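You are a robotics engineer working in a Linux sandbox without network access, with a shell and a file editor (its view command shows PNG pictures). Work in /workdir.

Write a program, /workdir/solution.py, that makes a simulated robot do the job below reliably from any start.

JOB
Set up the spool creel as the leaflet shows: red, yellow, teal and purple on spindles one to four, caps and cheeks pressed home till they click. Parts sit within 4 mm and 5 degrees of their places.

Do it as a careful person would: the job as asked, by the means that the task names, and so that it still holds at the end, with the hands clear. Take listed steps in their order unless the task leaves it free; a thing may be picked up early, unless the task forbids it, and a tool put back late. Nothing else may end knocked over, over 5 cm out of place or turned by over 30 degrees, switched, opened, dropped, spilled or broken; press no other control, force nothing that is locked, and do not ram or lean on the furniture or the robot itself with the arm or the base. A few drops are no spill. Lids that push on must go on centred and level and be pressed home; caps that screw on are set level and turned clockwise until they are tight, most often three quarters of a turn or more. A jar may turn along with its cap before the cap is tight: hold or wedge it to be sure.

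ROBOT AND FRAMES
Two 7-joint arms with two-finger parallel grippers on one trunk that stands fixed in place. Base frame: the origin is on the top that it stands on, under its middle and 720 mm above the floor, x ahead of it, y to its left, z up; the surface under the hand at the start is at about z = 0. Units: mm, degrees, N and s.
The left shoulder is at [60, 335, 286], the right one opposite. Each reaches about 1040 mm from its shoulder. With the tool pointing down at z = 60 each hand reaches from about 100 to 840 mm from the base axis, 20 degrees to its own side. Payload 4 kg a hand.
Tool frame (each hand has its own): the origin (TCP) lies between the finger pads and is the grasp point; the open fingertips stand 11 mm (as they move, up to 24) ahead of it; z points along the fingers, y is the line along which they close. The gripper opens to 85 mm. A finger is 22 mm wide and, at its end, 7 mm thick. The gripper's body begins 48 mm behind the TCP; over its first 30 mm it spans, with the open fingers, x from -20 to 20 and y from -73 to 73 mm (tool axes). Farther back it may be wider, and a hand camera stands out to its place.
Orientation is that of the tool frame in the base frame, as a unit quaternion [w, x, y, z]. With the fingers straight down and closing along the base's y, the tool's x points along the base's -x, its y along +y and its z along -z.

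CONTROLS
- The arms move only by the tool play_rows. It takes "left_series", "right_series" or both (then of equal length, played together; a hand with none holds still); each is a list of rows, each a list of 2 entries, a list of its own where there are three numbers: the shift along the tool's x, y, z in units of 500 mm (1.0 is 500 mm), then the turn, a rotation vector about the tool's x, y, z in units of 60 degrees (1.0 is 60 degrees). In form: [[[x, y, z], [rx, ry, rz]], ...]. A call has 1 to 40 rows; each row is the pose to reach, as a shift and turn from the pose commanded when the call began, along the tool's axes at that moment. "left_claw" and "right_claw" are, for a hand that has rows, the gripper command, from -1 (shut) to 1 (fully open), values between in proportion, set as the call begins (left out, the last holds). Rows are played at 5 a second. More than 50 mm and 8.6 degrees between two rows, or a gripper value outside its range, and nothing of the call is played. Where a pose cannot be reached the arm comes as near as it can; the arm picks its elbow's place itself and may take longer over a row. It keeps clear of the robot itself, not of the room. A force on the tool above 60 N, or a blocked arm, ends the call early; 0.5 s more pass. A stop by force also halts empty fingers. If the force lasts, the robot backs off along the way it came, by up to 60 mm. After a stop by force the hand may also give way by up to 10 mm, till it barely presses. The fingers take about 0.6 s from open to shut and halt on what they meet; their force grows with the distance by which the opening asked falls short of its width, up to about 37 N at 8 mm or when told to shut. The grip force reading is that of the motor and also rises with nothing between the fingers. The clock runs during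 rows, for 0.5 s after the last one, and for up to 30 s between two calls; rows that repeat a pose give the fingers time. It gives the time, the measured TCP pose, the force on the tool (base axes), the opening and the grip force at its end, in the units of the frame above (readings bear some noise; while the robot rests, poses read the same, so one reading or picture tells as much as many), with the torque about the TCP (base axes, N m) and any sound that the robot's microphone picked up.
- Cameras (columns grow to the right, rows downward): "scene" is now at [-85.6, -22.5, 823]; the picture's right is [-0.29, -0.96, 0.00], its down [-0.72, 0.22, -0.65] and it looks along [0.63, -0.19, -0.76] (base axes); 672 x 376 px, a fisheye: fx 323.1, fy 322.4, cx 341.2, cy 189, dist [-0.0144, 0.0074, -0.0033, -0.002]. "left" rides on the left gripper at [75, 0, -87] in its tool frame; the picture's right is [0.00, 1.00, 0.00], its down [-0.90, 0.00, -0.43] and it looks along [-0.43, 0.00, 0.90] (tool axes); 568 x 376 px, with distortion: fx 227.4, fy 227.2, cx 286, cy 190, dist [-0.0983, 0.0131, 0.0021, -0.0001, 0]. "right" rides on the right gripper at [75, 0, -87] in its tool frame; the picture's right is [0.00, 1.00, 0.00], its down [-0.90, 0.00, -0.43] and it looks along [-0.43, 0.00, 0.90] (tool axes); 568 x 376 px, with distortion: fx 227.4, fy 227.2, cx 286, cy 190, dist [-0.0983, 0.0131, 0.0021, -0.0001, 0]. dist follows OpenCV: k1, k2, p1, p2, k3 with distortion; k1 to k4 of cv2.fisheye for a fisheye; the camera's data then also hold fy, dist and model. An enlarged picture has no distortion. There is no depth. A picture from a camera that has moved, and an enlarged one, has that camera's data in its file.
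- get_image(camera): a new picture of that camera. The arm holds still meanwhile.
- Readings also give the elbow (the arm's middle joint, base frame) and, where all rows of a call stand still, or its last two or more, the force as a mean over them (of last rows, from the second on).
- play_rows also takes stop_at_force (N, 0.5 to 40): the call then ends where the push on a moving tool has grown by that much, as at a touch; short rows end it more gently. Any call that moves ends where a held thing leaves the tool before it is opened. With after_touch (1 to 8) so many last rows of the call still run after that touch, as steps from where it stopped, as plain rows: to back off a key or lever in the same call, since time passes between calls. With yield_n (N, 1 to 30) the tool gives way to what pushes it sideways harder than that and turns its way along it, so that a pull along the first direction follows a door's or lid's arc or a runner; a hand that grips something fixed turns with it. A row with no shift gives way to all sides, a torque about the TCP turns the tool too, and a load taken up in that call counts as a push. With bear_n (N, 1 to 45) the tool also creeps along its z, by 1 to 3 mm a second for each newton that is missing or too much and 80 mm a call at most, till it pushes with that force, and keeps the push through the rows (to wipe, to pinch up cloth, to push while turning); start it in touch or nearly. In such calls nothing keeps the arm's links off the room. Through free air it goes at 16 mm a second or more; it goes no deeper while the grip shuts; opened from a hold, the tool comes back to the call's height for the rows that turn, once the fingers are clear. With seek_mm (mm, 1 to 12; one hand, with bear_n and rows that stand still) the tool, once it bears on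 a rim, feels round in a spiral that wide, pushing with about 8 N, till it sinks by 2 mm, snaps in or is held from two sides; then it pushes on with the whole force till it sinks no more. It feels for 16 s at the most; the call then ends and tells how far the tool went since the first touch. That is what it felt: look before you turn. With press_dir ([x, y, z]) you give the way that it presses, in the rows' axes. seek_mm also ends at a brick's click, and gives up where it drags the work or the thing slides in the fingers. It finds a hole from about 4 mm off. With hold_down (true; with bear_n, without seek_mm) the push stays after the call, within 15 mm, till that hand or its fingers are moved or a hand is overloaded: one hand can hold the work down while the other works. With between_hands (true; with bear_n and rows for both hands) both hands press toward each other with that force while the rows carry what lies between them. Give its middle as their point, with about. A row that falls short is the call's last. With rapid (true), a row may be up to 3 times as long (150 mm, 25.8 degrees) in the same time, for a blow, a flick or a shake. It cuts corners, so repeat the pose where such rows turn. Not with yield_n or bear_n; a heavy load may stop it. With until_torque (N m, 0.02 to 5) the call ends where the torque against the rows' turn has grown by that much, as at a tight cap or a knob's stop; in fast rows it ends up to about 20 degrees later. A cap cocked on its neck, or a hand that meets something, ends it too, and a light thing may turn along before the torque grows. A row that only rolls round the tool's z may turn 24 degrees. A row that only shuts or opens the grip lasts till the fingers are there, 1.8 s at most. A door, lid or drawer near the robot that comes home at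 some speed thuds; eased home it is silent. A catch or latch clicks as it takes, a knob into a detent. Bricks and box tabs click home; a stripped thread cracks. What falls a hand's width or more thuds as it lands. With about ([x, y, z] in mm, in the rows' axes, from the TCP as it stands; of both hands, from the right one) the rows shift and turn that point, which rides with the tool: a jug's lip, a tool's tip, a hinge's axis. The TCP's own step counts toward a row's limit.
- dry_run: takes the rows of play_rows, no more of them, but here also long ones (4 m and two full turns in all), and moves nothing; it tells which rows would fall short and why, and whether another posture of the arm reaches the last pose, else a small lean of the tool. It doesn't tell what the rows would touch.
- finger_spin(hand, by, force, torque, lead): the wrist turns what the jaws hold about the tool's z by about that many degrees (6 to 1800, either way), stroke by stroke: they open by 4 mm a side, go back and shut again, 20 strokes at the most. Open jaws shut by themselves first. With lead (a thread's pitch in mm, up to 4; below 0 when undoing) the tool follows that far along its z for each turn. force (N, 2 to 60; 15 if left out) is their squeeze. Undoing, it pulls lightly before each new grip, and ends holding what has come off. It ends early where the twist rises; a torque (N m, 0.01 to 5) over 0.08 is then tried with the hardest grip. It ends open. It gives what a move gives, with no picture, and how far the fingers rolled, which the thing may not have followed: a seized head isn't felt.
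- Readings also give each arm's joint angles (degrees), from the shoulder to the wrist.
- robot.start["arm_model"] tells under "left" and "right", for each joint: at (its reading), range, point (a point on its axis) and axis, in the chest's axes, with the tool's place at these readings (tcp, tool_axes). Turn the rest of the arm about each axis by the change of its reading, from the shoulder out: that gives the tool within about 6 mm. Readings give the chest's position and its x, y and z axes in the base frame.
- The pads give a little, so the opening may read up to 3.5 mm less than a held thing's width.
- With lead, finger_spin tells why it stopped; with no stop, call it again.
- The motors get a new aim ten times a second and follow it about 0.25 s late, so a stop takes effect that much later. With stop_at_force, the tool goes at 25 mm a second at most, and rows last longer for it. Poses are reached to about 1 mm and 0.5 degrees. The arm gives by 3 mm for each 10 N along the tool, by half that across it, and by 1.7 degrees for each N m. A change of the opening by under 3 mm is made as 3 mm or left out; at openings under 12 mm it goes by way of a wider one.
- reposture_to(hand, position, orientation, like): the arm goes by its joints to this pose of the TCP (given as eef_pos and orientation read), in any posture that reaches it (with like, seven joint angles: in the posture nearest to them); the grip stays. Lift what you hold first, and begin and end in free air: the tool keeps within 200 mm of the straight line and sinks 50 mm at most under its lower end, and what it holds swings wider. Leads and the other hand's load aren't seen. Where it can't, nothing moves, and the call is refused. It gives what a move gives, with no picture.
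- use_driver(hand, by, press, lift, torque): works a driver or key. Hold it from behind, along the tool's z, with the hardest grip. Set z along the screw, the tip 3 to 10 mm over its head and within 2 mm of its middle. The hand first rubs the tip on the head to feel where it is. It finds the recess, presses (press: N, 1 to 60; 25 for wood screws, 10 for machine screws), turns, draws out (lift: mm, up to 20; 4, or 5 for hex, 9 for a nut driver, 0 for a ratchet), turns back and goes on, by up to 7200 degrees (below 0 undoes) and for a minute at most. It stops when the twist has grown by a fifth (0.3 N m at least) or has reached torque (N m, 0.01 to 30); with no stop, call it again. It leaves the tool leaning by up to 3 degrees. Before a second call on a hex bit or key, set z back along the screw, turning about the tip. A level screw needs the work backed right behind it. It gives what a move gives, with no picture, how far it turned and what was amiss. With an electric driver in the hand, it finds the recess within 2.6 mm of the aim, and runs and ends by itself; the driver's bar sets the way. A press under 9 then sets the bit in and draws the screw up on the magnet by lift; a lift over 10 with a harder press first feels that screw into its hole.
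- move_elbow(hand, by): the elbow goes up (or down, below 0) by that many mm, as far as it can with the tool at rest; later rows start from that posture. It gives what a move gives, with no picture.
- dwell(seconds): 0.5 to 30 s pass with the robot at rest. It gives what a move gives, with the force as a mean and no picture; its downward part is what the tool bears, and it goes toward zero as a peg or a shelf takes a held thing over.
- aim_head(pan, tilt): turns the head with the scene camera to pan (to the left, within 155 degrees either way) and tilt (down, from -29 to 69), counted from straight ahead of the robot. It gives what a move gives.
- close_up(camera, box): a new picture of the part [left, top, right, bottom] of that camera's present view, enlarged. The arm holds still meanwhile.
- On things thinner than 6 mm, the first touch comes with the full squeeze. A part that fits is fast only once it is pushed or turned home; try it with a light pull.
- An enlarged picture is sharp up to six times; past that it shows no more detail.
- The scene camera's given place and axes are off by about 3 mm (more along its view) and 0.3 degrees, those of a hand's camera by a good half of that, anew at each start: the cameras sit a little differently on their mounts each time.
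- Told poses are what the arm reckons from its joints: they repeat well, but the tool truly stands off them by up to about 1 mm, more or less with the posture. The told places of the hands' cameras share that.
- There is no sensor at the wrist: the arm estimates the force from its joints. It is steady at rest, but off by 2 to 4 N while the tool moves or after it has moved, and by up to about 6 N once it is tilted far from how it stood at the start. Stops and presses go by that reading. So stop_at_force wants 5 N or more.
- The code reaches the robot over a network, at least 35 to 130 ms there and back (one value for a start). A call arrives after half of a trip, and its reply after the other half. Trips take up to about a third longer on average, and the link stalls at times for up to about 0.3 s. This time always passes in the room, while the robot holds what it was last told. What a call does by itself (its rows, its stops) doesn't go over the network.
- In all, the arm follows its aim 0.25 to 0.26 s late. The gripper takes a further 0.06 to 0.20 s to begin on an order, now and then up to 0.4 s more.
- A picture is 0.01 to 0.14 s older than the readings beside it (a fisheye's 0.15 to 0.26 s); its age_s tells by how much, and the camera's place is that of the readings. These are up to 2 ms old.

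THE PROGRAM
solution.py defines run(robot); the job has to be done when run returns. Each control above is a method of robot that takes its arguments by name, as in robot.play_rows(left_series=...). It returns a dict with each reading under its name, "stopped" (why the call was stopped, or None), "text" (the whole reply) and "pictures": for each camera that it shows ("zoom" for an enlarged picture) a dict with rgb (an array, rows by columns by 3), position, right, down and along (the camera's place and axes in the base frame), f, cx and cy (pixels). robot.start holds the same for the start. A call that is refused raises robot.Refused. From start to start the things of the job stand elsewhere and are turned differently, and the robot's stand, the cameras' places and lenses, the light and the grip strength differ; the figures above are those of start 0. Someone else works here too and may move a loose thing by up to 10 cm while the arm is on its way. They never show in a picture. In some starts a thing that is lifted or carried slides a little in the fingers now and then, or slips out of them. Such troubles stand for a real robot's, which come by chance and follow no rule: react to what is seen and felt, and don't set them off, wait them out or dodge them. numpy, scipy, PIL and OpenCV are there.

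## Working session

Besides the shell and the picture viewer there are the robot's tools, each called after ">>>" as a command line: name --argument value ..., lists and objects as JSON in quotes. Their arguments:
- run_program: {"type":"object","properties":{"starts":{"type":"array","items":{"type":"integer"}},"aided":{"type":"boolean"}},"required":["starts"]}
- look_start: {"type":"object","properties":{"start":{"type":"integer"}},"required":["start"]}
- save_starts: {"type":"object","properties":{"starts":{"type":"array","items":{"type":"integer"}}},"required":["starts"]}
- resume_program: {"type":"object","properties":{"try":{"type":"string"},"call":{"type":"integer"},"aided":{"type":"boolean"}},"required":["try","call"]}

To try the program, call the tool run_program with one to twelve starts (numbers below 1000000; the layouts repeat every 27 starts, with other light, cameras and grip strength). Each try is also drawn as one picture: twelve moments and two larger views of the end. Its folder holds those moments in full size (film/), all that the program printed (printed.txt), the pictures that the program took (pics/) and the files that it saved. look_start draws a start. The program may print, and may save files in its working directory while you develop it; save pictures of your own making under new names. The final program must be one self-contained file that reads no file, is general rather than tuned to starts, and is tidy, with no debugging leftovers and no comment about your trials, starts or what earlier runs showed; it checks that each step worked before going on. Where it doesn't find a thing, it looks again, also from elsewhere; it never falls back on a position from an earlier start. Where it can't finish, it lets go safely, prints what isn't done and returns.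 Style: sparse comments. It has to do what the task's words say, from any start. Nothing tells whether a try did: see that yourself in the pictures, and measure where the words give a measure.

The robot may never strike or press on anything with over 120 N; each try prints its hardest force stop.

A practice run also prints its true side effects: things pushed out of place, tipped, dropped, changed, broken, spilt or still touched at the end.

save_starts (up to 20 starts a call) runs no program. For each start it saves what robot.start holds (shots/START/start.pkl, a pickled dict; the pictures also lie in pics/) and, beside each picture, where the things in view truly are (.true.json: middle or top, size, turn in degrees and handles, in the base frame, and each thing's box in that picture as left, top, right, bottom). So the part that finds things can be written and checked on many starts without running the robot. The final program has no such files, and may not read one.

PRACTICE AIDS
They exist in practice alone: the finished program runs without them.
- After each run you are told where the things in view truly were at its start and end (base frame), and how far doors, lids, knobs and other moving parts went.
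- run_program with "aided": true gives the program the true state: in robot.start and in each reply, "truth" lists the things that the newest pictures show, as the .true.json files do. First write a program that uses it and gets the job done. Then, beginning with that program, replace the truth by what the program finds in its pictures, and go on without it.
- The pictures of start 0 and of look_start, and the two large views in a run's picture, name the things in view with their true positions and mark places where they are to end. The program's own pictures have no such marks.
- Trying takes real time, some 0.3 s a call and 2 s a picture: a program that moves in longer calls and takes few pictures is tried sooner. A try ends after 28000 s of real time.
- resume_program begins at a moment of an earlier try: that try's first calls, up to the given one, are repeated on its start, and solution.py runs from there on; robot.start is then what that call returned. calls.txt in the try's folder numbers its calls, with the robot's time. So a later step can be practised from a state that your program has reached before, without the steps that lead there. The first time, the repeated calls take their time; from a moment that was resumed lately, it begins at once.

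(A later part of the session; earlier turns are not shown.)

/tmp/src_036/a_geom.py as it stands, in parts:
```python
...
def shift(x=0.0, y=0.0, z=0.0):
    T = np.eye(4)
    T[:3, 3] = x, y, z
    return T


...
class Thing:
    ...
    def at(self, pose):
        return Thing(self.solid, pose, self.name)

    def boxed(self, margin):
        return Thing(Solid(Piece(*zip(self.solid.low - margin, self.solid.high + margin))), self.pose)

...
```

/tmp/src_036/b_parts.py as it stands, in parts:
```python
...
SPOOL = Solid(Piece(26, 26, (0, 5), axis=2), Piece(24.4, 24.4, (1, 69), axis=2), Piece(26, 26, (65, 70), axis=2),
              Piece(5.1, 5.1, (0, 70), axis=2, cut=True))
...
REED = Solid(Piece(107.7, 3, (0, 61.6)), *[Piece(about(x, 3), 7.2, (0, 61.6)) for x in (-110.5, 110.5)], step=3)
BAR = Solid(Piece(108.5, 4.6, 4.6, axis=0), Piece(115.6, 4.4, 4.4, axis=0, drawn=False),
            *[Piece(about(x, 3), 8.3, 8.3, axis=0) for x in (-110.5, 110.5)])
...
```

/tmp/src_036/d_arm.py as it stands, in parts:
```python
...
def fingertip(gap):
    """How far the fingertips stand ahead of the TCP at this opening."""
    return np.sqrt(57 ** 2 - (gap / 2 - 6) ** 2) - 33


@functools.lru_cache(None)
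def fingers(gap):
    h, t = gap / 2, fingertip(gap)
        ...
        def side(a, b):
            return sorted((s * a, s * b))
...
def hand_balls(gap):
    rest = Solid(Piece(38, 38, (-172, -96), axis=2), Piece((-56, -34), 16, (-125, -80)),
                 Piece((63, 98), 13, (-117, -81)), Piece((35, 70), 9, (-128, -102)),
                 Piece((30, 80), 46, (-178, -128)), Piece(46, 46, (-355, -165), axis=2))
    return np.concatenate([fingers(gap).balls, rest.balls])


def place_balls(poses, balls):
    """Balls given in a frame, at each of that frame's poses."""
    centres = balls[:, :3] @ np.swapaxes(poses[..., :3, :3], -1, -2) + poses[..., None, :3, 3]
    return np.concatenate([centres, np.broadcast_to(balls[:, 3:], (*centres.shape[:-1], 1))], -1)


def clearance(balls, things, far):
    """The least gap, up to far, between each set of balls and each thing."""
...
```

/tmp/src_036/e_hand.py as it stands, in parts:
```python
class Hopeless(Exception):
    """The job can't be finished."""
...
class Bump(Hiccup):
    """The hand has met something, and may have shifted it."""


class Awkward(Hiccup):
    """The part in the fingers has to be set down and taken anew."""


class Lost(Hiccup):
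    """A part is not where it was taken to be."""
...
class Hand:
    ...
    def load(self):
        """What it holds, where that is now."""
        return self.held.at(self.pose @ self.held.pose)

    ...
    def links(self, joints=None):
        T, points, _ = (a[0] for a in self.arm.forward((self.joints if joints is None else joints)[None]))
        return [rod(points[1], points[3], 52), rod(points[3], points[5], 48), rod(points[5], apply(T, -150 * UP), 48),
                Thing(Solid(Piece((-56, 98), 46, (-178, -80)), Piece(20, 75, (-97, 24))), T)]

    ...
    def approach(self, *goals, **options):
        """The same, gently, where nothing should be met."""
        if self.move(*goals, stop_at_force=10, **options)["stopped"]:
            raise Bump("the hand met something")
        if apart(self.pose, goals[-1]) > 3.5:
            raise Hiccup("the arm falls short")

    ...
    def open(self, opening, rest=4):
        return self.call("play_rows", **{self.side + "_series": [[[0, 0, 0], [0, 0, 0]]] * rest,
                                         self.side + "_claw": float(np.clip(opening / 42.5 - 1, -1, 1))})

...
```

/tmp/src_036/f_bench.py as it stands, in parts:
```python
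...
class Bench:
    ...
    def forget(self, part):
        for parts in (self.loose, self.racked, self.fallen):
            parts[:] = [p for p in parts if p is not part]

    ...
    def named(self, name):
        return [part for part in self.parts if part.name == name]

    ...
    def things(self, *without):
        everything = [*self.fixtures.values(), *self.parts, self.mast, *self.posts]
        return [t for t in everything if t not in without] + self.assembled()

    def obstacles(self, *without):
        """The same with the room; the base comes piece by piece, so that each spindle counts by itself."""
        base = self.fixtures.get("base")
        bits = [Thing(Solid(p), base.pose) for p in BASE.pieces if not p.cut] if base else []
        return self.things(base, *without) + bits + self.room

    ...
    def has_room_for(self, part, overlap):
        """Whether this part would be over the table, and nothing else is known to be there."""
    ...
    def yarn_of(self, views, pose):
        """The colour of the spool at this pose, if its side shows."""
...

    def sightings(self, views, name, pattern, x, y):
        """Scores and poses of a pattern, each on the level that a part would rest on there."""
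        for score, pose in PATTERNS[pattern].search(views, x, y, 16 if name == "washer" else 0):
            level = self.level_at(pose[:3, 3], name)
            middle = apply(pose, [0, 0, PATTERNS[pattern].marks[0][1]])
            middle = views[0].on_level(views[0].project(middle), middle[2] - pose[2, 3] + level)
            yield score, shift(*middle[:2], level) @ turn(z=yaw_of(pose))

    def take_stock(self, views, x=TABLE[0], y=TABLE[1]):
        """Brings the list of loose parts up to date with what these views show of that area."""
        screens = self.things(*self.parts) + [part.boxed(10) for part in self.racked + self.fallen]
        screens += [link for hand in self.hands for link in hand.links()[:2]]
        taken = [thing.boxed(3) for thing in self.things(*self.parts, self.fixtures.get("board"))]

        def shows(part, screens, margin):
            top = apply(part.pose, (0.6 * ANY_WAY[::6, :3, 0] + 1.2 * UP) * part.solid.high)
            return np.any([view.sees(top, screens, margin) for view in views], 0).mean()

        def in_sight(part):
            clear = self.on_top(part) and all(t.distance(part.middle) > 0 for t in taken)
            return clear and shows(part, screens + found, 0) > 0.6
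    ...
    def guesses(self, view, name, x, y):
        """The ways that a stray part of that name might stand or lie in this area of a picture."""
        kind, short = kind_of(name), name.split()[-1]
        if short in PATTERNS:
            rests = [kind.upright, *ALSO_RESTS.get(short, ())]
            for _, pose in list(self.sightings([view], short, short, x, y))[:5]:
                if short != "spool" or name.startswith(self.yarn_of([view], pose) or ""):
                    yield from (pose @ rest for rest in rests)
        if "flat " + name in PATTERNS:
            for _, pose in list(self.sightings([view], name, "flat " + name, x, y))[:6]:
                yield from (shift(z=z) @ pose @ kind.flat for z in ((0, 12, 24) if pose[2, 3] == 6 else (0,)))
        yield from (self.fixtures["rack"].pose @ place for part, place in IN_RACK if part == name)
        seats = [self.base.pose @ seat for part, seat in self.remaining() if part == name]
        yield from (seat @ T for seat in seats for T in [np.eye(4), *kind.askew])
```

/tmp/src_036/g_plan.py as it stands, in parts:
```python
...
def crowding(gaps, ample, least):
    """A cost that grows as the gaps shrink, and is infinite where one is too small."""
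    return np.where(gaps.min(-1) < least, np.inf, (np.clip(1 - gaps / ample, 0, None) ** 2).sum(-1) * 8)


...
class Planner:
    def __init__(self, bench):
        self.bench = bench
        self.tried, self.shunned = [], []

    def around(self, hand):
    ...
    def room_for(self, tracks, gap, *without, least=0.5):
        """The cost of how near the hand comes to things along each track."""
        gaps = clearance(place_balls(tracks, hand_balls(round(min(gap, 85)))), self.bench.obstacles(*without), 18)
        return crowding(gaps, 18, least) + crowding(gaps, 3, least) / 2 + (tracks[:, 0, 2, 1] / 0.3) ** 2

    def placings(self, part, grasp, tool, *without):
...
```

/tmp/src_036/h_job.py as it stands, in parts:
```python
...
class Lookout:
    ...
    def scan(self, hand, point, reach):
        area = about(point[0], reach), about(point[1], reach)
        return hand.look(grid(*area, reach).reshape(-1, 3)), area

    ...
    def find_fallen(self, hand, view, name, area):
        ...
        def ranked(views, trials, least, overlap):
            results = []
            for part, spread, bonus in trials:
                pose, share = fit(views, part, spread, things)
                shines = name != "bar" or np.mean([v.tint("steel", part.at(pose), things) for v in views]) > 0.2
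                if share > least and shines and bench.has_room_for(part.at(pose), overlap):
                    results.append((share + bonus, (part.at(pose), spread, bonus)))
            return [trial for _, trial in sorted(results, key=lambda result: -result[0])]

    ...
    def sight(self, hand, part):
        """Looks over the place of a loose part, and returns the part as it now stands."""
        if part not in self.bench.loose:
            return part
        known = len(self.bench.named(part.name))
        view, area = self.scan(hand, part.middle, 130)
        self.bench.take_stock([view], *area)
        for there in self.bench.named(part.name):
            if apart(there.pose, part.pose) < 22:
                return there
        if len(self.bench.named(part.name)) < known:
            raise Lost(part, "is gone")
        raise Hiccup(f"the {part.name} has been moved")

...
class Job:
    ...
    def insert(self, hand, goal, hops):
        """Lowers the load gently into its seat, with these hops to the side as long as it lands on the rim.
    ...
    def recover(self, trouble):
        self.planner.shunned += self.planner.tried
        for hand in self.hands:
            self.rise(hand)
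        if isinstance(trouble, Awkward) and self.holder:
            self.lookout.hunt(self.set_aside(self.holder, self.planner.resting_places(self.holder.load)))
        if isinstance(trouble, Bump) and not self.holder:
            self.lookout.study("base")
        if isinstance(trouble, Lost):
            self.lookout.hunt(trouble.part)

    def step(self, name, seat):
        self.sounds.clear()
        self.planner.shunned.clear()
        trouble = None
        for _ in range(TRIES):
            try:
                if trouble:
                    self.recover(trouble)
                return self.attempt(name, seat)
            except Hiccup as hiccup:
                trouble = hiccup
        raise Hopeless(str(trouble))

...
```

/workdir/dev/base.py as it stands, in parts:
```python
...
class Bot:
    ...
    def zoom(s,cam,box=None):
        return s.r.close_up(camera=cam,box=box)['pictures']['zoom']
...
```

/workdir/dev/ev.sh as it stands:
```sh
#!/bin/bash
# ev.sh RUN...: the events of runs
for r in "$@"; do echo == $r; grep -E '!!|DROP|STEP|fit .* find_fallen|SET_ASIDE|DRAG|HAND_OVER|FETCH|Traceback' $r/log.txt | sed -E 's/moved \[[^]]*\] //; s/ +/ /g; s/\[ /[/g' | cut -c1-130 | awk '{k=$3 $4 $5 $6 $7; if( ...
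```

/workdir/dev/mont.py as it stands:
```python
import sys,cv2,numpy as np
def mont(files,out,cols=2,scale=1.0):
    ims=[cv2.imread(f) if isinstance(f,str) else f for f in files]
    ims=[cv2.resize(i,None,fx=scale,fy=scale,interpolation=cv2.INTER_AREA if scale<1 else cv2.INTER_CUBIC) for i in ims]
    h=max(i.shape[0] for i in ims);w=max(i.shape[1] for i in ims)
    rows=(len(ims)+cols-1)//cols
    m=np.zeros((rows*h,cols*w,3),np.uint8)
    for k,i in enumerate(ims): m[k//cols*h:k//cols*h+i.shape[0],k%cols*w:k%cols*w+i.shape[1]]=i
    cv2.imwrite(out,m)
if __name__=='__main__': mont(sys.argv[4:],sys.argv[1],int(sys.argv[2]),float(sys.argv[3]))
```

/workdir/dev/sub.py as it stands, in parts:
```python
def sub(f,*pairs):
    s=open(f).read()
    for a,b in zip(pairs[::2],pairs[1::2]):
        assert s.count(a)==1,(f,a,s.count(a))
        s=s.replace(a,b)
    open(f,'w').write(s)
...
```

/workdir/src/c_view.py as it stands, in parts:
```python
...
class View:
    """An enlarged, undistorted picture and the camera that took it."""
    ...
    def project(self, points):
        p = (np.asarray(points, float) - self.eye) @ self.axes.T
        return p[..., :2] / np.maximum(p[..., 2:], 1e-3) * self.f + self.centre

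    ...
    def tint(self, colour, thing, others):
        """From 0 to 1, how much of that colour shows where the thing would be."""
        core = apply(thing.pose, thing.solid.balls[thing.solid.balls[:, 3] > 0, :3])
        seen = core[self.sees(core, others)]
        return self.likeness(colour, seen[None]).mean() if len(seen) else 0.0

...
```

```bash
cd /workdir; cat > /tmp/e.py <<'EOF'
import sys; sys.path.insert(0, 'dev')
from sub import *
# bumps are remembered by where the fingertips were
sub('src/e_hand.py', '''    """The hand has met something, and may have shifted it."""
''', '''    """The hand has met something, and may have shifted it."""

    def __init__(self, tips):
        super().__init__("the hand met something")
        self.tips = tips
''')
sub('src/e_hand.py', '''raise Bump("the hand met something")''', '''raise Bump(finger_ends(self.pose, self.gap))''')
sub('src/d_arm.py', '''@functools.lru_cache(None)
def fingers(gap):''', '''def finger_ends(poses, gap):
    """Where the two fingertips are, at each of the tool's poses."""
    return place_balls(poses, np.array([(0, s * gap / 2, fingertip(gap), 0) for s in (-1, 1)]))[..., :3]


@functools.lru_cache(None)
def fingers(gap):''')
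sub('src/g_plan.py', '''        self.tried, self.shunned = [], []
''', '''        self.tried, self.shunned, self.snags = [], [], []
''')
sub('src/g_plan.py', '''        """The cost of how near the hand comes to things along each track."""
        gaps = clearance(place_balls(tracks, hand_balls(round(min(gap, 85)))), self.bench.obstacles(*without), 18)
        return crowding(gaps, 18, least) + crowding(gaps, 3, least) / 2 + (tracks[:, 0, 2, 1] / 0.3) ** 2
''', '''        """The cost of how near the hand comes to things along each track, and to where it has bumped before."""
        gaps = clearance(place_balls(tracks, hand_balls(round(min(gap, 85)))), self.bench.obstacles(*without), 18)
        cost = crowding(gaps, 18, least) + crowding(gaps, 3, least) / 2 + (tracks[:, 0, 2, 1] / 0.3) ** 2
        for snag in self.snags:
            off = np.linalg.norm((finger_ends(tracks[:, 0], gap) - snag)[..., :2], axis=2).min(1)
            cost += 10 * np.exp(-(off / 20) ** 2)
        return cost
''')
sub('src/h_job.py', '''        if isinstance(trouble, Bump) and not self.holder:
''', '''        if isinstance(trouble, Bump) and not self.holder:
            self.planner.snags += list(trouble.tips)
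''')
sub('src/h_job.py', '''        self.sounds.clear()
        self.planner.shunned.clear()
''', '''        for notes in (self.sounds, self.planner.shunned, self.planner.snags):
            notes.clear()
''')
# the neighbours of a fallen part are looked over too
sub('src/h_job.py', '''        """Looks over the place of a loose part, and returns the part as it now stands."""
        if part not in self.bench.loose:
            return part
        known = len(self.bench.named(part.name))
        view, area = self.scan(hand, part.middle, 130)
        self.bench.take_stock([view], *area)
        for there in self.bench.named(part.name):
''', '''        """Looks over the loose parts around the place of a part, and returns the part as it now stands."""
        if part in self.bench.racked:
            return part
        known = len(self.bench.named(part.name))
        view, area = self.scan(hand, part.middle, 130)
        self.bench.take_stock([view], *area)
        for there in [part] if part in self.bench.fallen else self.bench.named(part.name):
''')
sub('src/f_bench.py', '''        screens = self.things(*self.parts) + [part.boxed(10) for part in self.racked + self.fallen]
''', '''        screens = self.things(*self.parts) + [part.boxed(10) for part in self.racked]
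        screens += [part.boxed(10) if part.solid is REED else part for part in self.fallen]
''')
sub('src/f_bench.py', '''self.things(*self.parts, self.fixtures.get("board"))]''', '''self.things(*self.loose, *self.racked, self.fixtures.get("board"))]''')
# colours of spools and bars
sub('src/h_job.py', '''                shines = name != "bar" or np.mean([v.tint("steel", part.at(pose), things) for v in views]) > 0.2
                if share > least and shines and bench.has_room_for(part.at(pose), overlap):
                    results.append((share + bonus, (part.at(pose), spread, bonus)))
''', '''                part = part.at(pose)
                if share > least and bench.has_room_for(part, overlap) and bench.shows_colour_of(part, views):
                    results.append((share + bonus, (part, spread, bonus)))
''')
sub('src/f_bench.py', '''    def sightings(self''', '''    def shows_colour_of(self, part, views):
        """Whether a bar or spool would have the right colour there. A single view may miss a spool's side."""
        if part.solid is SPOOL:
            yarn = self.yarn_of(views, part.pose)
            return part.name == f"{yarn} spool" if yarn else len(views) == 1
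        return part.solid is not BAR or np.mean([view.tint("steel", part, self.things()) for view in views]) > 0.2

    def sightings(self''')
sub('src/f_bench.py', '''                if short != "spool" or name.startswith(self.yarn_of([view], pose) or ""):
                    yield from (pose @ rest for rest in rests)
''', '''                yield from (pose @ rest for rest in rests)
''')
EOF
python3 /tmp/e.py; awk 'length>120{print FILENAME": "FNR}' src/*; sed -n '/def take_stock/,/def guesses/p' src/f_bench.py | head -20; sed -n '150,156p' runs/037_start59/calls.txt; ls runs/037_start59/state
```

```text
    def take_stock(self, views, x=TABLE[0], y=TABLE[1]):
        """Brings the list of loose parts up to date with what these views show of that area."""
        screens = self.things(*self.parts) + [part.boxed(10) for part in self.racked]
        screens += [part.boxed(10) if part.solid is REED else part for part in self.fallen]
        screens += [link for hand in self.hands for link in hand.links()[:2]]
        taken = [thing.boxed(3) for thing in self.things(*self.loose, *self.racked, self.fixtures.get("board"))]

        def shows(part, screens, margin):
            top = apply(part.pose, (0.6 * ANY_WAY[::6, :3, 0] + 1.2 * UP) * part.solid.high)
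            return np.any([view.sees(top, screens, margin) for view in views], 0).mean()

        def in_sight(part):
            clear = self.on_top(part) and all(t.distance(part.middle) > 0 for t in taken)
            return clear and shows(part, screens + found, 0) > 0.6

        found = []
        for name in ("spool", "washer", "cap"):
            for score, pose in self.sightings(views, name, name, x, y):
                part = new_part(name, pose)
                if name == "spool":
150 332.9 s play_rows
151 334.6 s play_rows
152 335.9 s play_rows
153 337.6 s play_rows
154 338.6 s play_rows
155 341.9 s reposture_to
156 345.4 s reposture_to
0.pkl
100.pkl
120.pkl
55.pkl
77.pkl
```

```bash
cd /workdir; python3 - <<'EOF'
import sys; sys.path.insert(0, 'dev')
from sub import *
sub('src/f_bench.py', '''        screens = self.things(*self.parts) + [part.boxed(10) for part in self.racked]
        screens += [part.boxed(10) if part.solid is REED else part for part in self.fallen]
''', '''        screens = [part if part.solid is SPOOL else part.boxed(10) for part in self.racked + self.fallen]
        screens += self.things(*self.parts) + [link for hand in self.hands for link in hand.links()[:2]]
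''')
sub('src/f_bench.py', '''        screens += [link for hand in self.hands for link in hand.links()[:2]]
''', '')
EOF
cat > /tmp/x.py <<'EOF'
_att = Job.attempt; _first = [1]
def _att2(self, name, seat):
    if _first:
        _first.clear(); b = self.bench
        part = b.named('red spool')[0]; b.forget(part)
        raise Lost(part.at(shift(330, 130, 120)), 'was dropped')
    if len(self.bench.placed) == 12: raise Hopeless('enough')
    return _att(self, name, seat)
Job.attempt = _att2
TRIES = 10
EOF
dev/resume.sh 037_start59 120 /tmp/x.py
```

```text
(no output)
```

>>> resume_program --try "037_start59" --call 154 --aided true

```text
start 59: the program ran to its end; ended at 990 s after 315 calls; force stops 0; side effects: none; picture: runs/038_start59/film.png
truly, at the start (base frame, mm): creel base middle [203.0, -133.0, 58.0], turned -96.0 degrees; felt brake washer middle [244.0, 212.0, 19.0], turned -90.0 degrees; red yarn spool middle [287.0, 355.0, 35.0], turned -1.0 degrees; felt brake washer middle [298.0, 212.0, 19.0], turned -90.0 degrees; yellow yarn spool middle [98.0, 95.0, 35.0], turned -149.0 degrees; felt brake washer middle [352.0, 212.0, 19.0], turned -90.0 degrees; teal yarn spool middle [364.0, -87.0, 35.0], turned 108.0 degrees; felt brake washer middle [406.0, 212.0, 19.0], turned -90.0 degrees; purple yarn spool middle [112.0, 243.0, 35.0], turned -17.0 degrees; tension bar middle [255.0, -467.0, 21.0], turned -86.0 degrees; tension bar middle [259.0, -522.0, 21.0], turned -86.0 degrees; reed middle [263.0, -577.0, 47.0], turned 4.0 degrees; stop cap middle [179.0, 70.0, 10.0], turned -178.0 degrees; stop cap middle [294.0, 137.0, 10.0], turned -119.0 degrees; stop cap middle [306.0, 66.0, 10.0], turned -25.0 degrees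; stop cap middle [157.0, 161.0, 10.0], turned 82.0 degrees
truly, at the end (base frame, mm): creel base middle [203.0, -133.0, 58.0], turned -96.0 degrees; felt brake washer middle [246.0, -173.0, 28.0], turned -78.0 degrees; red yarn spool middle [259.0, -34.0, 65.0], turned 8.0 degrees; felt brake washer middle [239.0, -243.0, 28.0], turned -83.0 degrees; yellow yarn spool middle [253.0, -102.0, 65.0], turned 175.0 degrees; felt brake washer middle [253.0, -103.0, 28.0], turned -119.0 degrees; teal yarn spool middle [246.0, -174.0, 65.0], turned 102.0 degrees; felt brake washer middle [259.0, -33.0, 28.0], turned 150.0 degrees; purple yarn spool middle [238.0, -244.0, 65.0], turned 158.0 degrees; tension bar middle [255.0, -467.0, 21.0], turned -86.0 degrees; tension bar middle [259.0, -522.0, 21.0], turned -86.0 degrees; reed middle [263.0, -577.0, 47.0], turned 4.0 degrees; stop cap middle [260.0, -34.0, 113.0], turned 87.0 degrees; stop cap middle [239.0, -243.0, 113.0], turned -144.0 degrees; stop cap middle [246.0, -173.0, 113.0], turned 0.0 degrees; stop cap middle [253.0, -103.0, 113.0], turned 62.0 degrees
Stopped: enough.
Not done: cheek, cheek, reed, bar, bar.
sim 990 s, 435 calls, cpu 94
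```

```bash
cd /workdir; grep -E "STEP|!!|find_fallen .* share|FETCH|pick|take_stock" runs/038_start59/log.txt | sed -E 's/ +/ /g; s/q \[[^]]*\] //; s/moved \[[^]]*\] //; s/np.float64//' | cut -c1-190 | head -50
```

```text
 0.0 #120 STEP red spool 
 350.9 #125 fit 7 find_fallen red spool share 0.95 at [315.11 109.42 24.19] 162.4 err [-2.24 1.03 0.19]
 350.9 #125 pick 0.3s ((21.6), 'left', [34.0, 35.0, 0.0, 95.0, -9.0, 83.0, -12.0], 'spin', -180, 'tilt', 55, 'w', 49)
 350.9 #125 FETCH red spool left 
 362.6 #129 take_stock 1.6s cap0.70@270,82,0 cap0.66@153,161,0 cap0.58@304,66,0 cap0.56@175,70,0 cap0.80@291,137,0 tea0.76@367,-91,0 yel0.79@104,88,0 pur0.76@118,235,0
 362.6 #130 !! fetch Hiccup there is no room for the fingers at the red spool
 362.6 #130 pick 0.1s none
 362.6 #130 pick 0.1s ((16.3), 'right', [65.0, 44.0, -0.0, 68.0, 2.0, 83.0, 7.0], 'spin', 105, 'tilt', 90, 'w', 70)
 362.6 #130 pick 0.1s none
 362.6 #130 pick 0.1s none
 362.6 #130 pick 0.1s none
 362.6 #130 pick 0.1s none
 362.6 #130 pick 0.1s none
 362.6 #130 pick 0.1s none
 362.6 #130 pick 0.1s none
 362.6 #130 pick 0.1s none
 362.6 #130 pick 0.1s ((16.9), 'right', [65.0, 44.0, -0.0, 68.0, 2.0, 83.0, 7.0], 'spin', 105, 'tilt', 90, 'w', 70)
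 362.6 #130 pick 0.3s ((12.2), 'left', [-22.0, 38.0, -15.0, 99.0, -42.0, 60.0, -53.0], 'spin', 180, 'tilt', 45, 'w', 49)
 362.6 #130 FETCH red spool right 
 379.5 #136 take_stock 1.5s cap0.70@156,160,0 cap0.71@272,82,0 cap0.67@305,66,0 cap0.64@178,69,0 cap0.80@291,137,0 tea0.76@367,-91,0 yel0.79@104,88,0 pur0.76@118,235,0
 413.4 #149 !! take Hiccup the red spool had to be laid another way
 414.4 #150 pick 0.3s ((12.7), 'left', [-22.0, 38.0, -15.0, 99.0, -41.0, 60.0, -54.0], 'spin', -105, 'tilt', 45, 'w', 49)
 414.4 #150 FETCH red spool left 
 433.1 #156 take_stock 0.1s cap0.70@156,160,0 cap0.71@272,82,0 cap0.67@305,66,0 cap0.64@178,69,0 cap0.80@291,137,0 tea0.76@367,-91,0 yel0.79@104,88,0 pur0.76@118,235,0
 477.7 #176 STEP yellow spool 
 477.7 #176 pick 0.3s ((2.7), 'right', [85.0, 30.0, -0.0, 88.0, 1.0, 74.0, 5.0], 'spin', -90, 'tilt', 12, 'w', 51.5)
 477.7 #176 FETCH yellow spool right 
 491.2 #183 take_stock 0.9s yel0.68@97,94,0 cap0.69@178,70,0 cap0.64@155,160,0 cap0.71@272,82,0 cap0.67@305,66,0 cap0.80@291,137,0 tea0.76@367,-91,0 pur0.76@118,235,0
 525.3 #200 STEP teal spool 
 525.3 #200 pick 0.2s ((0.8), 'left', [54.0, 34.0, 0.0, 80.0, -0.0, 66.0, 66.0], 'spin', 60, 'tilt', 0, 'w', 51.5)
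 525.3 #200 FETCH teal spool left 
 537.6 #206 take_stock 0.2s tea0.75@361,-85,0 cap0.69@178,70,0 cap0.64@155,160,0 cap0.71@272,82,0 cap0.67@305,66,0 cap0.80@291,137,0 pur0.76@118,235,0
 569.2 #223 STEP purple spool 
 569.2 #223 pick 0.3s ((7.8), 'right', [71.0, 41.0, -0.0, 73.0, -27.0, 71.0, 104.0], 'spin', -15, 'tilt', 25, 'w', 51.5)
 569.2 #223 FETCH purple spool right 
 580.9 #230 take_stock 0.6s pur0.74@111,241,0 cap0.57@156,160,0 cap0.69@178,70,0 cap0.71@272,82,0 cap0.67@305,66,0 cap0.80@291,137,0
 582.8 #232 !! fetch Hiccup the arm falls short
 582.8 #232 pick 0.4s ((9.2), 'right', [79.0, 38.0, -0.0, 74.0, -13.0, 65.0, -104.0], 'spin', 150, 'tilt', 12, 'w', 51.5)
 582.8 #232 FETCH purple spool right 
 582.8 #232 !! fetch Awkward the arm finds no free way
 582.8 #232 pick 0.4s ((9.4), 'right', [50.0, 48.0, -45.0, 72.0, 7.0, 67.0, 80.0], 'spin', -15, 'tilt', 25, 'w', 51.5)
 582.8 #232 FETCH purple spool right 
 591.4 #236 take_stock 0.6s pur0.72@111,242,0 cap0.57@156,161,0 cap0.69@178,70,0 cap0.71@272,82,0 cap0.67@305,66,0 cap0.80@291,137,0
 593.3 #238 !! fetch Hiccup the arm falls short
 593.3 #238 pick 0.4s ((9.5), 'right', [51.0, 39.0, -60.0, 99.0, 61.0, 49.0, -60.0], 'spin', -105, 'tilt', 25, 'w', 51.5)
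 593.3 #238 FETCH purple spool right 
 604.3 #243 take_stock 0.6s pur0.90@112,242,0 cap0.56@157,161,0 cap0.69@178,70,0 cap0.71@272,82,0 cap0.67@305,66,0 cap0.80@291,137,0
 644.7 #263 STEP cap 
 644.7 #263 pick 0.6s ((10.4), 'right', [64.0, 36.0, -0.0, 83.0, 0.0, 61.0, -139.0], 'spin', 105, 'tilt', 0, 'w', 21)
 644.7 #263 FETCH cap right 
```

```bash
cd /workdir; cp -r src /tmp/src_038; cat > /tmp/t.py <<'EOF'
from lib import *
from PIL import Image
def pic(f):
    j = json.load(open(f[:-4] + '.json')); j = j.get('camera', j)
    j['rgb'] = np.array(Image.open(f).convert('RGB')); return j
ims = []
for r, p in (('037_start32', (223, -214, 64)), ('037_start57', (331, -37, 59)), ('037_start64', (272, -231, 58)), ('037_start31', (319, -267, 66))):
    c = []
    for f in sorted(glob.glob(f'runs/{r}/pics/*zoom.png'))[-60:]:
        v = View(pic(f)); u = v.project(np.array(p, float))
        if (p - v.eye) @ v.axes[2] > 0: c.append((np.linalg.norm(u - [284, 150]), f, v))
    c.sort(key=lambda x: x[0]); print([x[1][-12:-9] for x in c[:3]]); ims.append(c[0][2].rgb[..., ::-1])
mont(ims, '/tmp/m.png', 2)
EOF
dev/py /tmp/t.py; N=200 dev/ev.sh runs/037_start31 | awk '/STEP bar/{p=1} p' | cut -c1-110 | head -24
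```

```text
['833', '689', '747']
['702', '798', '715']
['992', '889', '876']
['811', '602', '774']
1025.7 #511 STEP bar 
1046.7 #521 DROP bar [372.05 -283.44 176.43]
1050.0 #523 !! aim Lost the bar was dropped
1137.5 #546 fit 293 find_fallen bar share 0.61 at [306.9 -176.88 76.2 ] -84.6 err [-12.1 90.12 10.2 ]
1231.3 #573 FETCH bar right 
1276.5 #595 !! attempt Hiccup the bar doesn't sit in its place
1276.5 #595 FETCH bar left 
1319.7 #615 insert 0.0s !! MISS 32.6
1342.8 #627 !! attempt Hiccup the bar doesn't sit in its place
1342.8 #627 DRAG bar
1382.4 #643 !! take Lost the bar lies where the fingers can't take it
1410.0 #651 fit 407 find_fallen bar share 0.82 at [308.87 -174.48 73.39] -85.1 err [-1.13 -0.48 0.39]
1410.0 #651 FETCH bar left 
1424.4 #657 !! fetch Bump the hand met something
1445.1 #663 DRAG bar
1445.1 #663 !! drag Lost the bar is where the fingers can't get at it
1468.9 #668 fit 431 find_fallen bar share 0.81 at [309.16 -174.07 74.75] -84.8 err [-0.84 -0.07 1.75]
1468.9 #668 DRAG bar
1504.8 #684 !! take Lost the bar lies where the fingers can't take it
1524.6 #691 fit 451 find_fallen bar share 0.90 at [309.16 -174.88 71.97] -85.2 err [-0.84 -0.88 -1.03]
1524.6 #691 FETCH bar right 
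1564.8 #711 !! attempt Hiccup the bar doesn't sit in its place
1564.8 #711 FETCH bar right 
1606.0 #731 !! attempt Hiccup the bar doesn't sit in its place
```

View /tmp/m.png

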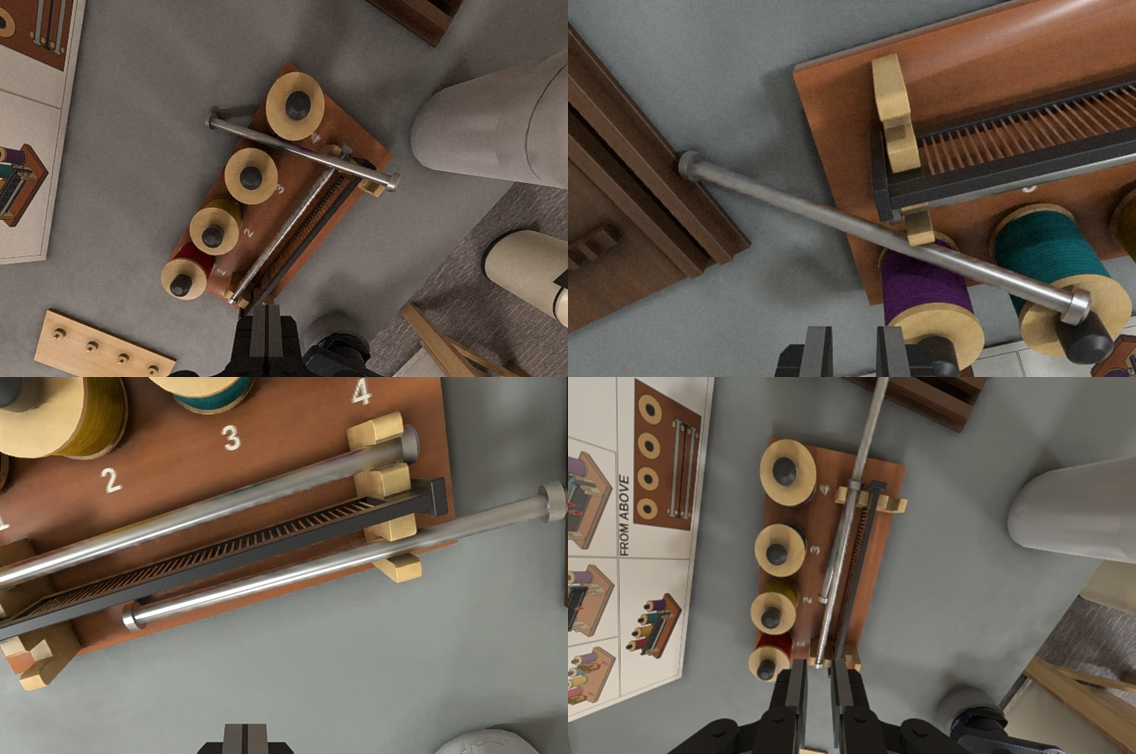

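```bash
cd /workdir; ls; wc -l src/*; cat dev/build.sh; diff -r src /tmp/src_038 && echo same
```

```text
__pycache__
dev
fits
pics
runs
shots
solution.py
src
start0
  206 src/a_geom.py
   38 src/b_parts.py
  194 src/c_view.py
   84 src/c_xfind.py
  126 src/d_arm.py
  163 src/e_hand.py
  291 src/f_bench.py
  260 src/g_plan.py
  516 src/h_job.py
 1878 total
#!/bin/bash
# build.sh [extra files]: library plus a development script
cd /workdir; cat src/?_*.py "$@" > solution.py
same
```

```bash
cd /workdir; cat src/a_geom.py src/b_parts.py
```

```text
"""Sets up the spool creel: washers, spools, caps, cheeks, reed and tension bars, in the leaflet's order."""
import contextlib
import dataclasses
import functools
import itertools
import re

import cv2
import numpy as np
from scipy.ndimage import gaussian_filter1d
from scipy.optimize import least_squares
from scipy.spatial.transform import Rotation

UP = np.array([0.0, 0.0, 1.0])


# ---------------------------------------------------------------- poses (4 x 4, mm and degrees)

def shift(x=0.0, y=0.0, z=0.0):
    T = np.eye(4)
    T[:3, 3] = x, y, z
    return T


def turn(x=0.0, y=0.0, z=0.0):
    T = np.eye(4)
    T[:3, :3] = Rotation.from_rotvec([x, y, z], degrees=True).as_matrix()
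    return T


def inv(T):
    return np.linalg.inv(T)


def apply(T, points):
    return np.asarray(points, float) @ T[:3, :3].T + T[:3, 3]


def rotvec(T):
    return Rotation.from_matrix(T[:3, :3]).as_rotvec(degrees=True)


def unit(v):
    return v / np.maximum(np.linalg.norm(v, axis=-1, keepdims=True), 1e-9)


def yaw_of(T):
    return np.degrees(np.arctan2(T[1, 0], T[0, 0]))


def lean_of(T):
    return np.degrees(np.arccos(np.clip(T[2, 2], -1, 1)))


def apart(A, B):
    return np.linalg.norm(A[:3, 3] - B[:3, 3])


def numbers(T):
    return np.r_[T[:3, 3], rotvec(T)]


def pose_of(six):
    return shift(*six[:3]) @ turn(*six[3:])


def blend(A, B, t):
    T = A @ turn(*rotvec(inv(A) @ B) * t)
    T[:3, 3] = A[:3, 3] + (B[:3, 3] - A[:3, 3]) * t
    return T


# ---------------------------------------------------------------- shapes

class Piece:
    """A box, or a cylinder along one axis, between two corners; a cut one is taken out of its solid."""

    def __init__(self, x, y, z, axis=None, cut=False, drawn=True):
        span = np.array([(-s, s) if np.isscalar(s) else s for s in (x, y, z)], float)
        self.middle, self.half = span.mean(1), np.ptp(span, axis=1) / 2
        self.axis, self.cut, self.drawn = axis, cut, drawn

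    def distance(self, points):
        p = np.abs(points - self.middle)
        if self.axis is None:
            d = p - self.half
        else:
            a, b, c = self.axis, (self.axis + 1) % 3, (self.axis + 2) % 3
            d = np.stack([p[..., a] - self.half[a], np.hypot(p[..., b], p[..., c]) - self.half[b]], -1)
        return np.linalg.norm(np.maximum(d, 0), axis=-1) + np.minimum(d.max(-1), 0)

    def creases(self, step):
        """Yields points, their tangents and two normals of the faces that meet there."""
        E = np.eye(3)
        if self.axis is None:
            for a, s, t in itertools.product(range(3), (-1, 1), (-1, 1)):
                u, v = E[(a + 1) % 3] * s, E[(a + 2) % 3] * t
                points = self.middle + (u + v) * self.half + self.along(a, step)
                yield [np.broadcast_to(w, points.shape) for w in (points, E[a], u, v)]
            return
        a, radius = self.axis, self.half[(self.axis + 1) % 3]
        angle = np.linspace(0, 2 * np.pi, max(24, int(2 * np.pi * radius / step)), endpoint=False)[:, None]
        out = np.cos(angle) * E[(a + 1) % 3] + np.sin(angle) * E[(a + 2) % 3]
        for s in (-1, 1):
            points = self.middle + out * radius + E[a] * s * self.half[a]
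            yield [np.broadcast_to(w, points.shape) for w in (points, np.cross(E[a], out), out, E[a] * s)]

    def flanks(self, eye, step):
        """Yields the two lines where a cylinder's side turns away from the eye."""
        axis, radius = np.eye(3)[self.axis], self.half[(self.axis + 1) % 3]
        to_eye = (eye - self.middle) * (1 - axis)
        cos = radius / max(np.linalg.norm(to_eye), 1e-6)
        for s in (-1, 1) if cos < 0.7 else ():
            out = unit(to_eye) * cos + np.cross(axis, unit(to_eye)) * s * np.sqrt(1 - cos ** 2)
            points = self.middle + out * radius + self.along(self.axis, step)
            yield [np.broadcast_to(w, points.shape) for w in (points, axis, out)]

    def along(self, a, step):
        n = max(2, int(2 * self.half[a] / step))
        return np.outer((2 * np.arange(n) + 1) / n - 1, np.eye(3)[a] * self.half[a])


class Easel(Piece):
    """A box whose side toward -y leans back by 30 degrees."""

    def distance(self, points):
        return np.maximum(super().distance(points), (points - self.middle + self.half) @ [0, -0.866, 0.5])


class Solid:
    def __init__(self, *pieces, step=2.0):
        self.pieces, self.step = pieces, step
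        self.low = np.min([p.middle - p.half for p in pieces if not p.cut], 0)
        self.high = np.max([p.middle + p.half for p in pieces if not p.cut], 0)
        self.middle, self.radius = (self.low + self.high) / 2, np.linalg.norm(self.high - self.low) / 2
        self.long = bool(self.high[0] > 10 * self.high[1])
        self.sharp = None

    def distance(self, points):
        d = np.min([p.distance(points) for p in self.pieces if not p.cut], 0)
        return np.max([d] + [0.02 - p.distance(points) for p in self.pieces if p.cut], 0)

    def outline(self, eye):
        """Points, tangents and outward directions of the edges that may show from the eye."""
        if self.sharp is None:
            found = [edge for p in self.pieces if p.drawn for edge in p.creases(self.step)]
            P, T, U, V = (np.concatenate(c) for c in zip(*found))
            sides = np.array([s * U + t * V for s in (-1, 1) for t in (-1, 1)])
            empty = self.distance(P + 0.2 * sides) > 0
            keep = empty.sum(0) % 2 == 1
            self.sharp = P[keep], T[keep], unit((sides * empty[..., None]).sum(0))[keep]
        lines = [line for p in self.pieces if p.drawn and p.axis is not None and not p.cut
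                 for line in p.flanks(eye, self.step)]
        return [np.concatenate(c) for c in zip(self.sharp, *lines)]

    def balls(self):
        """Rows of x, y, z and radius that fill the solid, with the corners of its boxes."""
        rows = []
        for p in self.pieces:
            if p.cut:
                continue
            r = p.half.min()
            n = np.ceil(2 * (p.half - r) / max(1.3 * r, 7)).astype(int) + 1
            grid = np.array(list(itertools.product(*map(np.linspace, r - p.half, p.half - r, n)))) + p.middle
            grid = grid[p.distance(grid) < 0.5 - r]
            rim = np.concatenate([edge[0][::1 if p.axis is None else 2] for edge in p.creases(1e3)])
            if p.axis is None:
                rim = p.middle + p.half * np.array(list(itertools.product((-1, 1), repeat=3)))
            rows += [np.c_[grid, np.full(len(grid), r)], np.c_[rim, np.zeros(len(rim))]]
        return np.concatenate(rows)


class Thing:
    def __init__(self, solid, pose, name=""):
        self.solid, self.pose, self.name = solid, pose, name

    @property
    def middle(self):
        return apply(self.pose, self.solid.middle)

    def at(self, pose):
        return Thing(self.solid, pose, self.name)

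    def boxed(self, margin):
        return Thing(Solid(Piece(*zip(self.solid.low - margin, self.solid.high + margin))), self.pose)

    def corners(self):
        return apply(self.pose, list(itertools.product(*zip(self.solid.low, self.solid.high))))

    def distance(self, points):
        return self.solid.distance((points - self.pose[:3, 3]) @ self.pose[:3, :3])

    def hides(self, points, eye):
        """Which of the points this thing hides from the eye."""
        to_eye, reach = unit(eye - points), np.linalg.norm(eye - points, axis=1)
        near = np.linalg.norm(np.cross(self.middle - points, to_eye), axis=1) < self.solid.radius
        live, gone, hidden = np.flatnonzero(near), np.zeros(len(points)), np.zeros(len(points), bool)
        for _ in range(60):
            if not len(live):
                break
            d = self.distance(points[live] + to_eye[live] * gone[live, None])
            hidden[live[d < 0]] = True
            gone[live] += np.maximum(d, 0.8)
            live = live[(d >= 0) & (gone[live] < reach[live])]
        return hidden


# ---------------------------------------------------------------- the kit's parts, each in its own frame

DECK, TIP = 24.0, 115.6
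SPINDLES = [(x, 47.0) for x in (-105, -35, 35, 105)]
SLOTS = [(x, -40.0) for x in (-100, 100)]
PEGS = [(x, 0.0) for x in (-81, -27, 27, 81)]
YARNS = ("red", "yellow", "teal", "purple")
CHEEK_PLACES = [(-65.0, 95.0), (45.0, 95.0)]


def about(middle, half):
    return middle - half, middle + half


BASE = Solid(Piece(145, 80, (0, DECK)),
             *[Piece(about(x, 4), about(y, 4), (DECK - 1, TIP - 2.3), axis=2) for x, y in SPINDLES],
             *[Piece(about(x, 2.5), about(y, 2.5), (TIP - 3, TIP), axis=2) for x, y in SPINDLES],
             *[Piece(about(x, 6.27), about(y, 20.3), (10, DECK), cut=True) for x, y in SLOTS], step=3)
WASHER = Solid(Piece(18.95, 18.95, (0, 5), axis=2), Piece(4.6, 4.6, (0, 5), axis=2, cut=True))
SPOOL = Solid(Piece(26, 26, (0, 5), axis=2), Piece(24.4, 24.4, (1, 69), axis=2), Piece(26, 26, (65, 70), axis=2),
              Piece(5.1, 5.1, (0, 70), axis=2, cut=True))
CAP = Solid(Piece(10.4, 10.4, (0, 15.8), axis=2), Piece(7.5, 7.5, (15, 17.8), axis=2, drawn=False),
            Piece(4.4, 4.4, (15, 19.8), axis=2), Piece(4.2, 4.2, (0, 12), axis=2, cut=True), step=1)
CHEEK = Solid(Piece(36, 6, (0, 12)), Piece(20, 6, (-13, 1), drawn=False),
              *[Piece(about(x, 16.2), 6, (12, 36.3)) for x in (-19.8, 19.8)],
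              *[Piece(about(s * x, half - inset), 6, (36.3, top)) for s in (-1, 1)
                for x, half in ((9.55, 5.95), (31.25, 4.75)) for inset, top in ((0, 54.3), (1.5, 58.3))])
REED = Solid(Piece(107.7, 3, (0, 61.6)), *[Piece(about(x, 3), 7.2, (0, 61.6)) for x in (-110.5, 110.5)], step=3)
BAR = Solid(Piece(108.5, 4.6, 4.6, axis=0), Piece(115.6, 4.4, 4.4, axis=0, drawn=False),
            *[Piece(about(x, 3), 8.3, 8.3, axis=0) for x in (-110.5, 110.5)])
BOARD = Solid(Piece(110, (-35, 85), (0, 8)),
              *[Piece(about(x, r), r, (7, top), axis=2, drawn=False)
                for x, _ in PEGS for r, top in ((3, 28), (8, 16))], step=3)
RACK = Solid(Piece(115, 120, (0, 6)), Piece(110, (79, 111), (5, 20), drawn=False),
             *[Piece(about(x, 6), (-110, 50), (5, 28), drawn=False) for x in (-60, 60)], step=3)
LEAFLET = Solid(Easel(215, (-104, 100), (0, 275), drawn=False))
```

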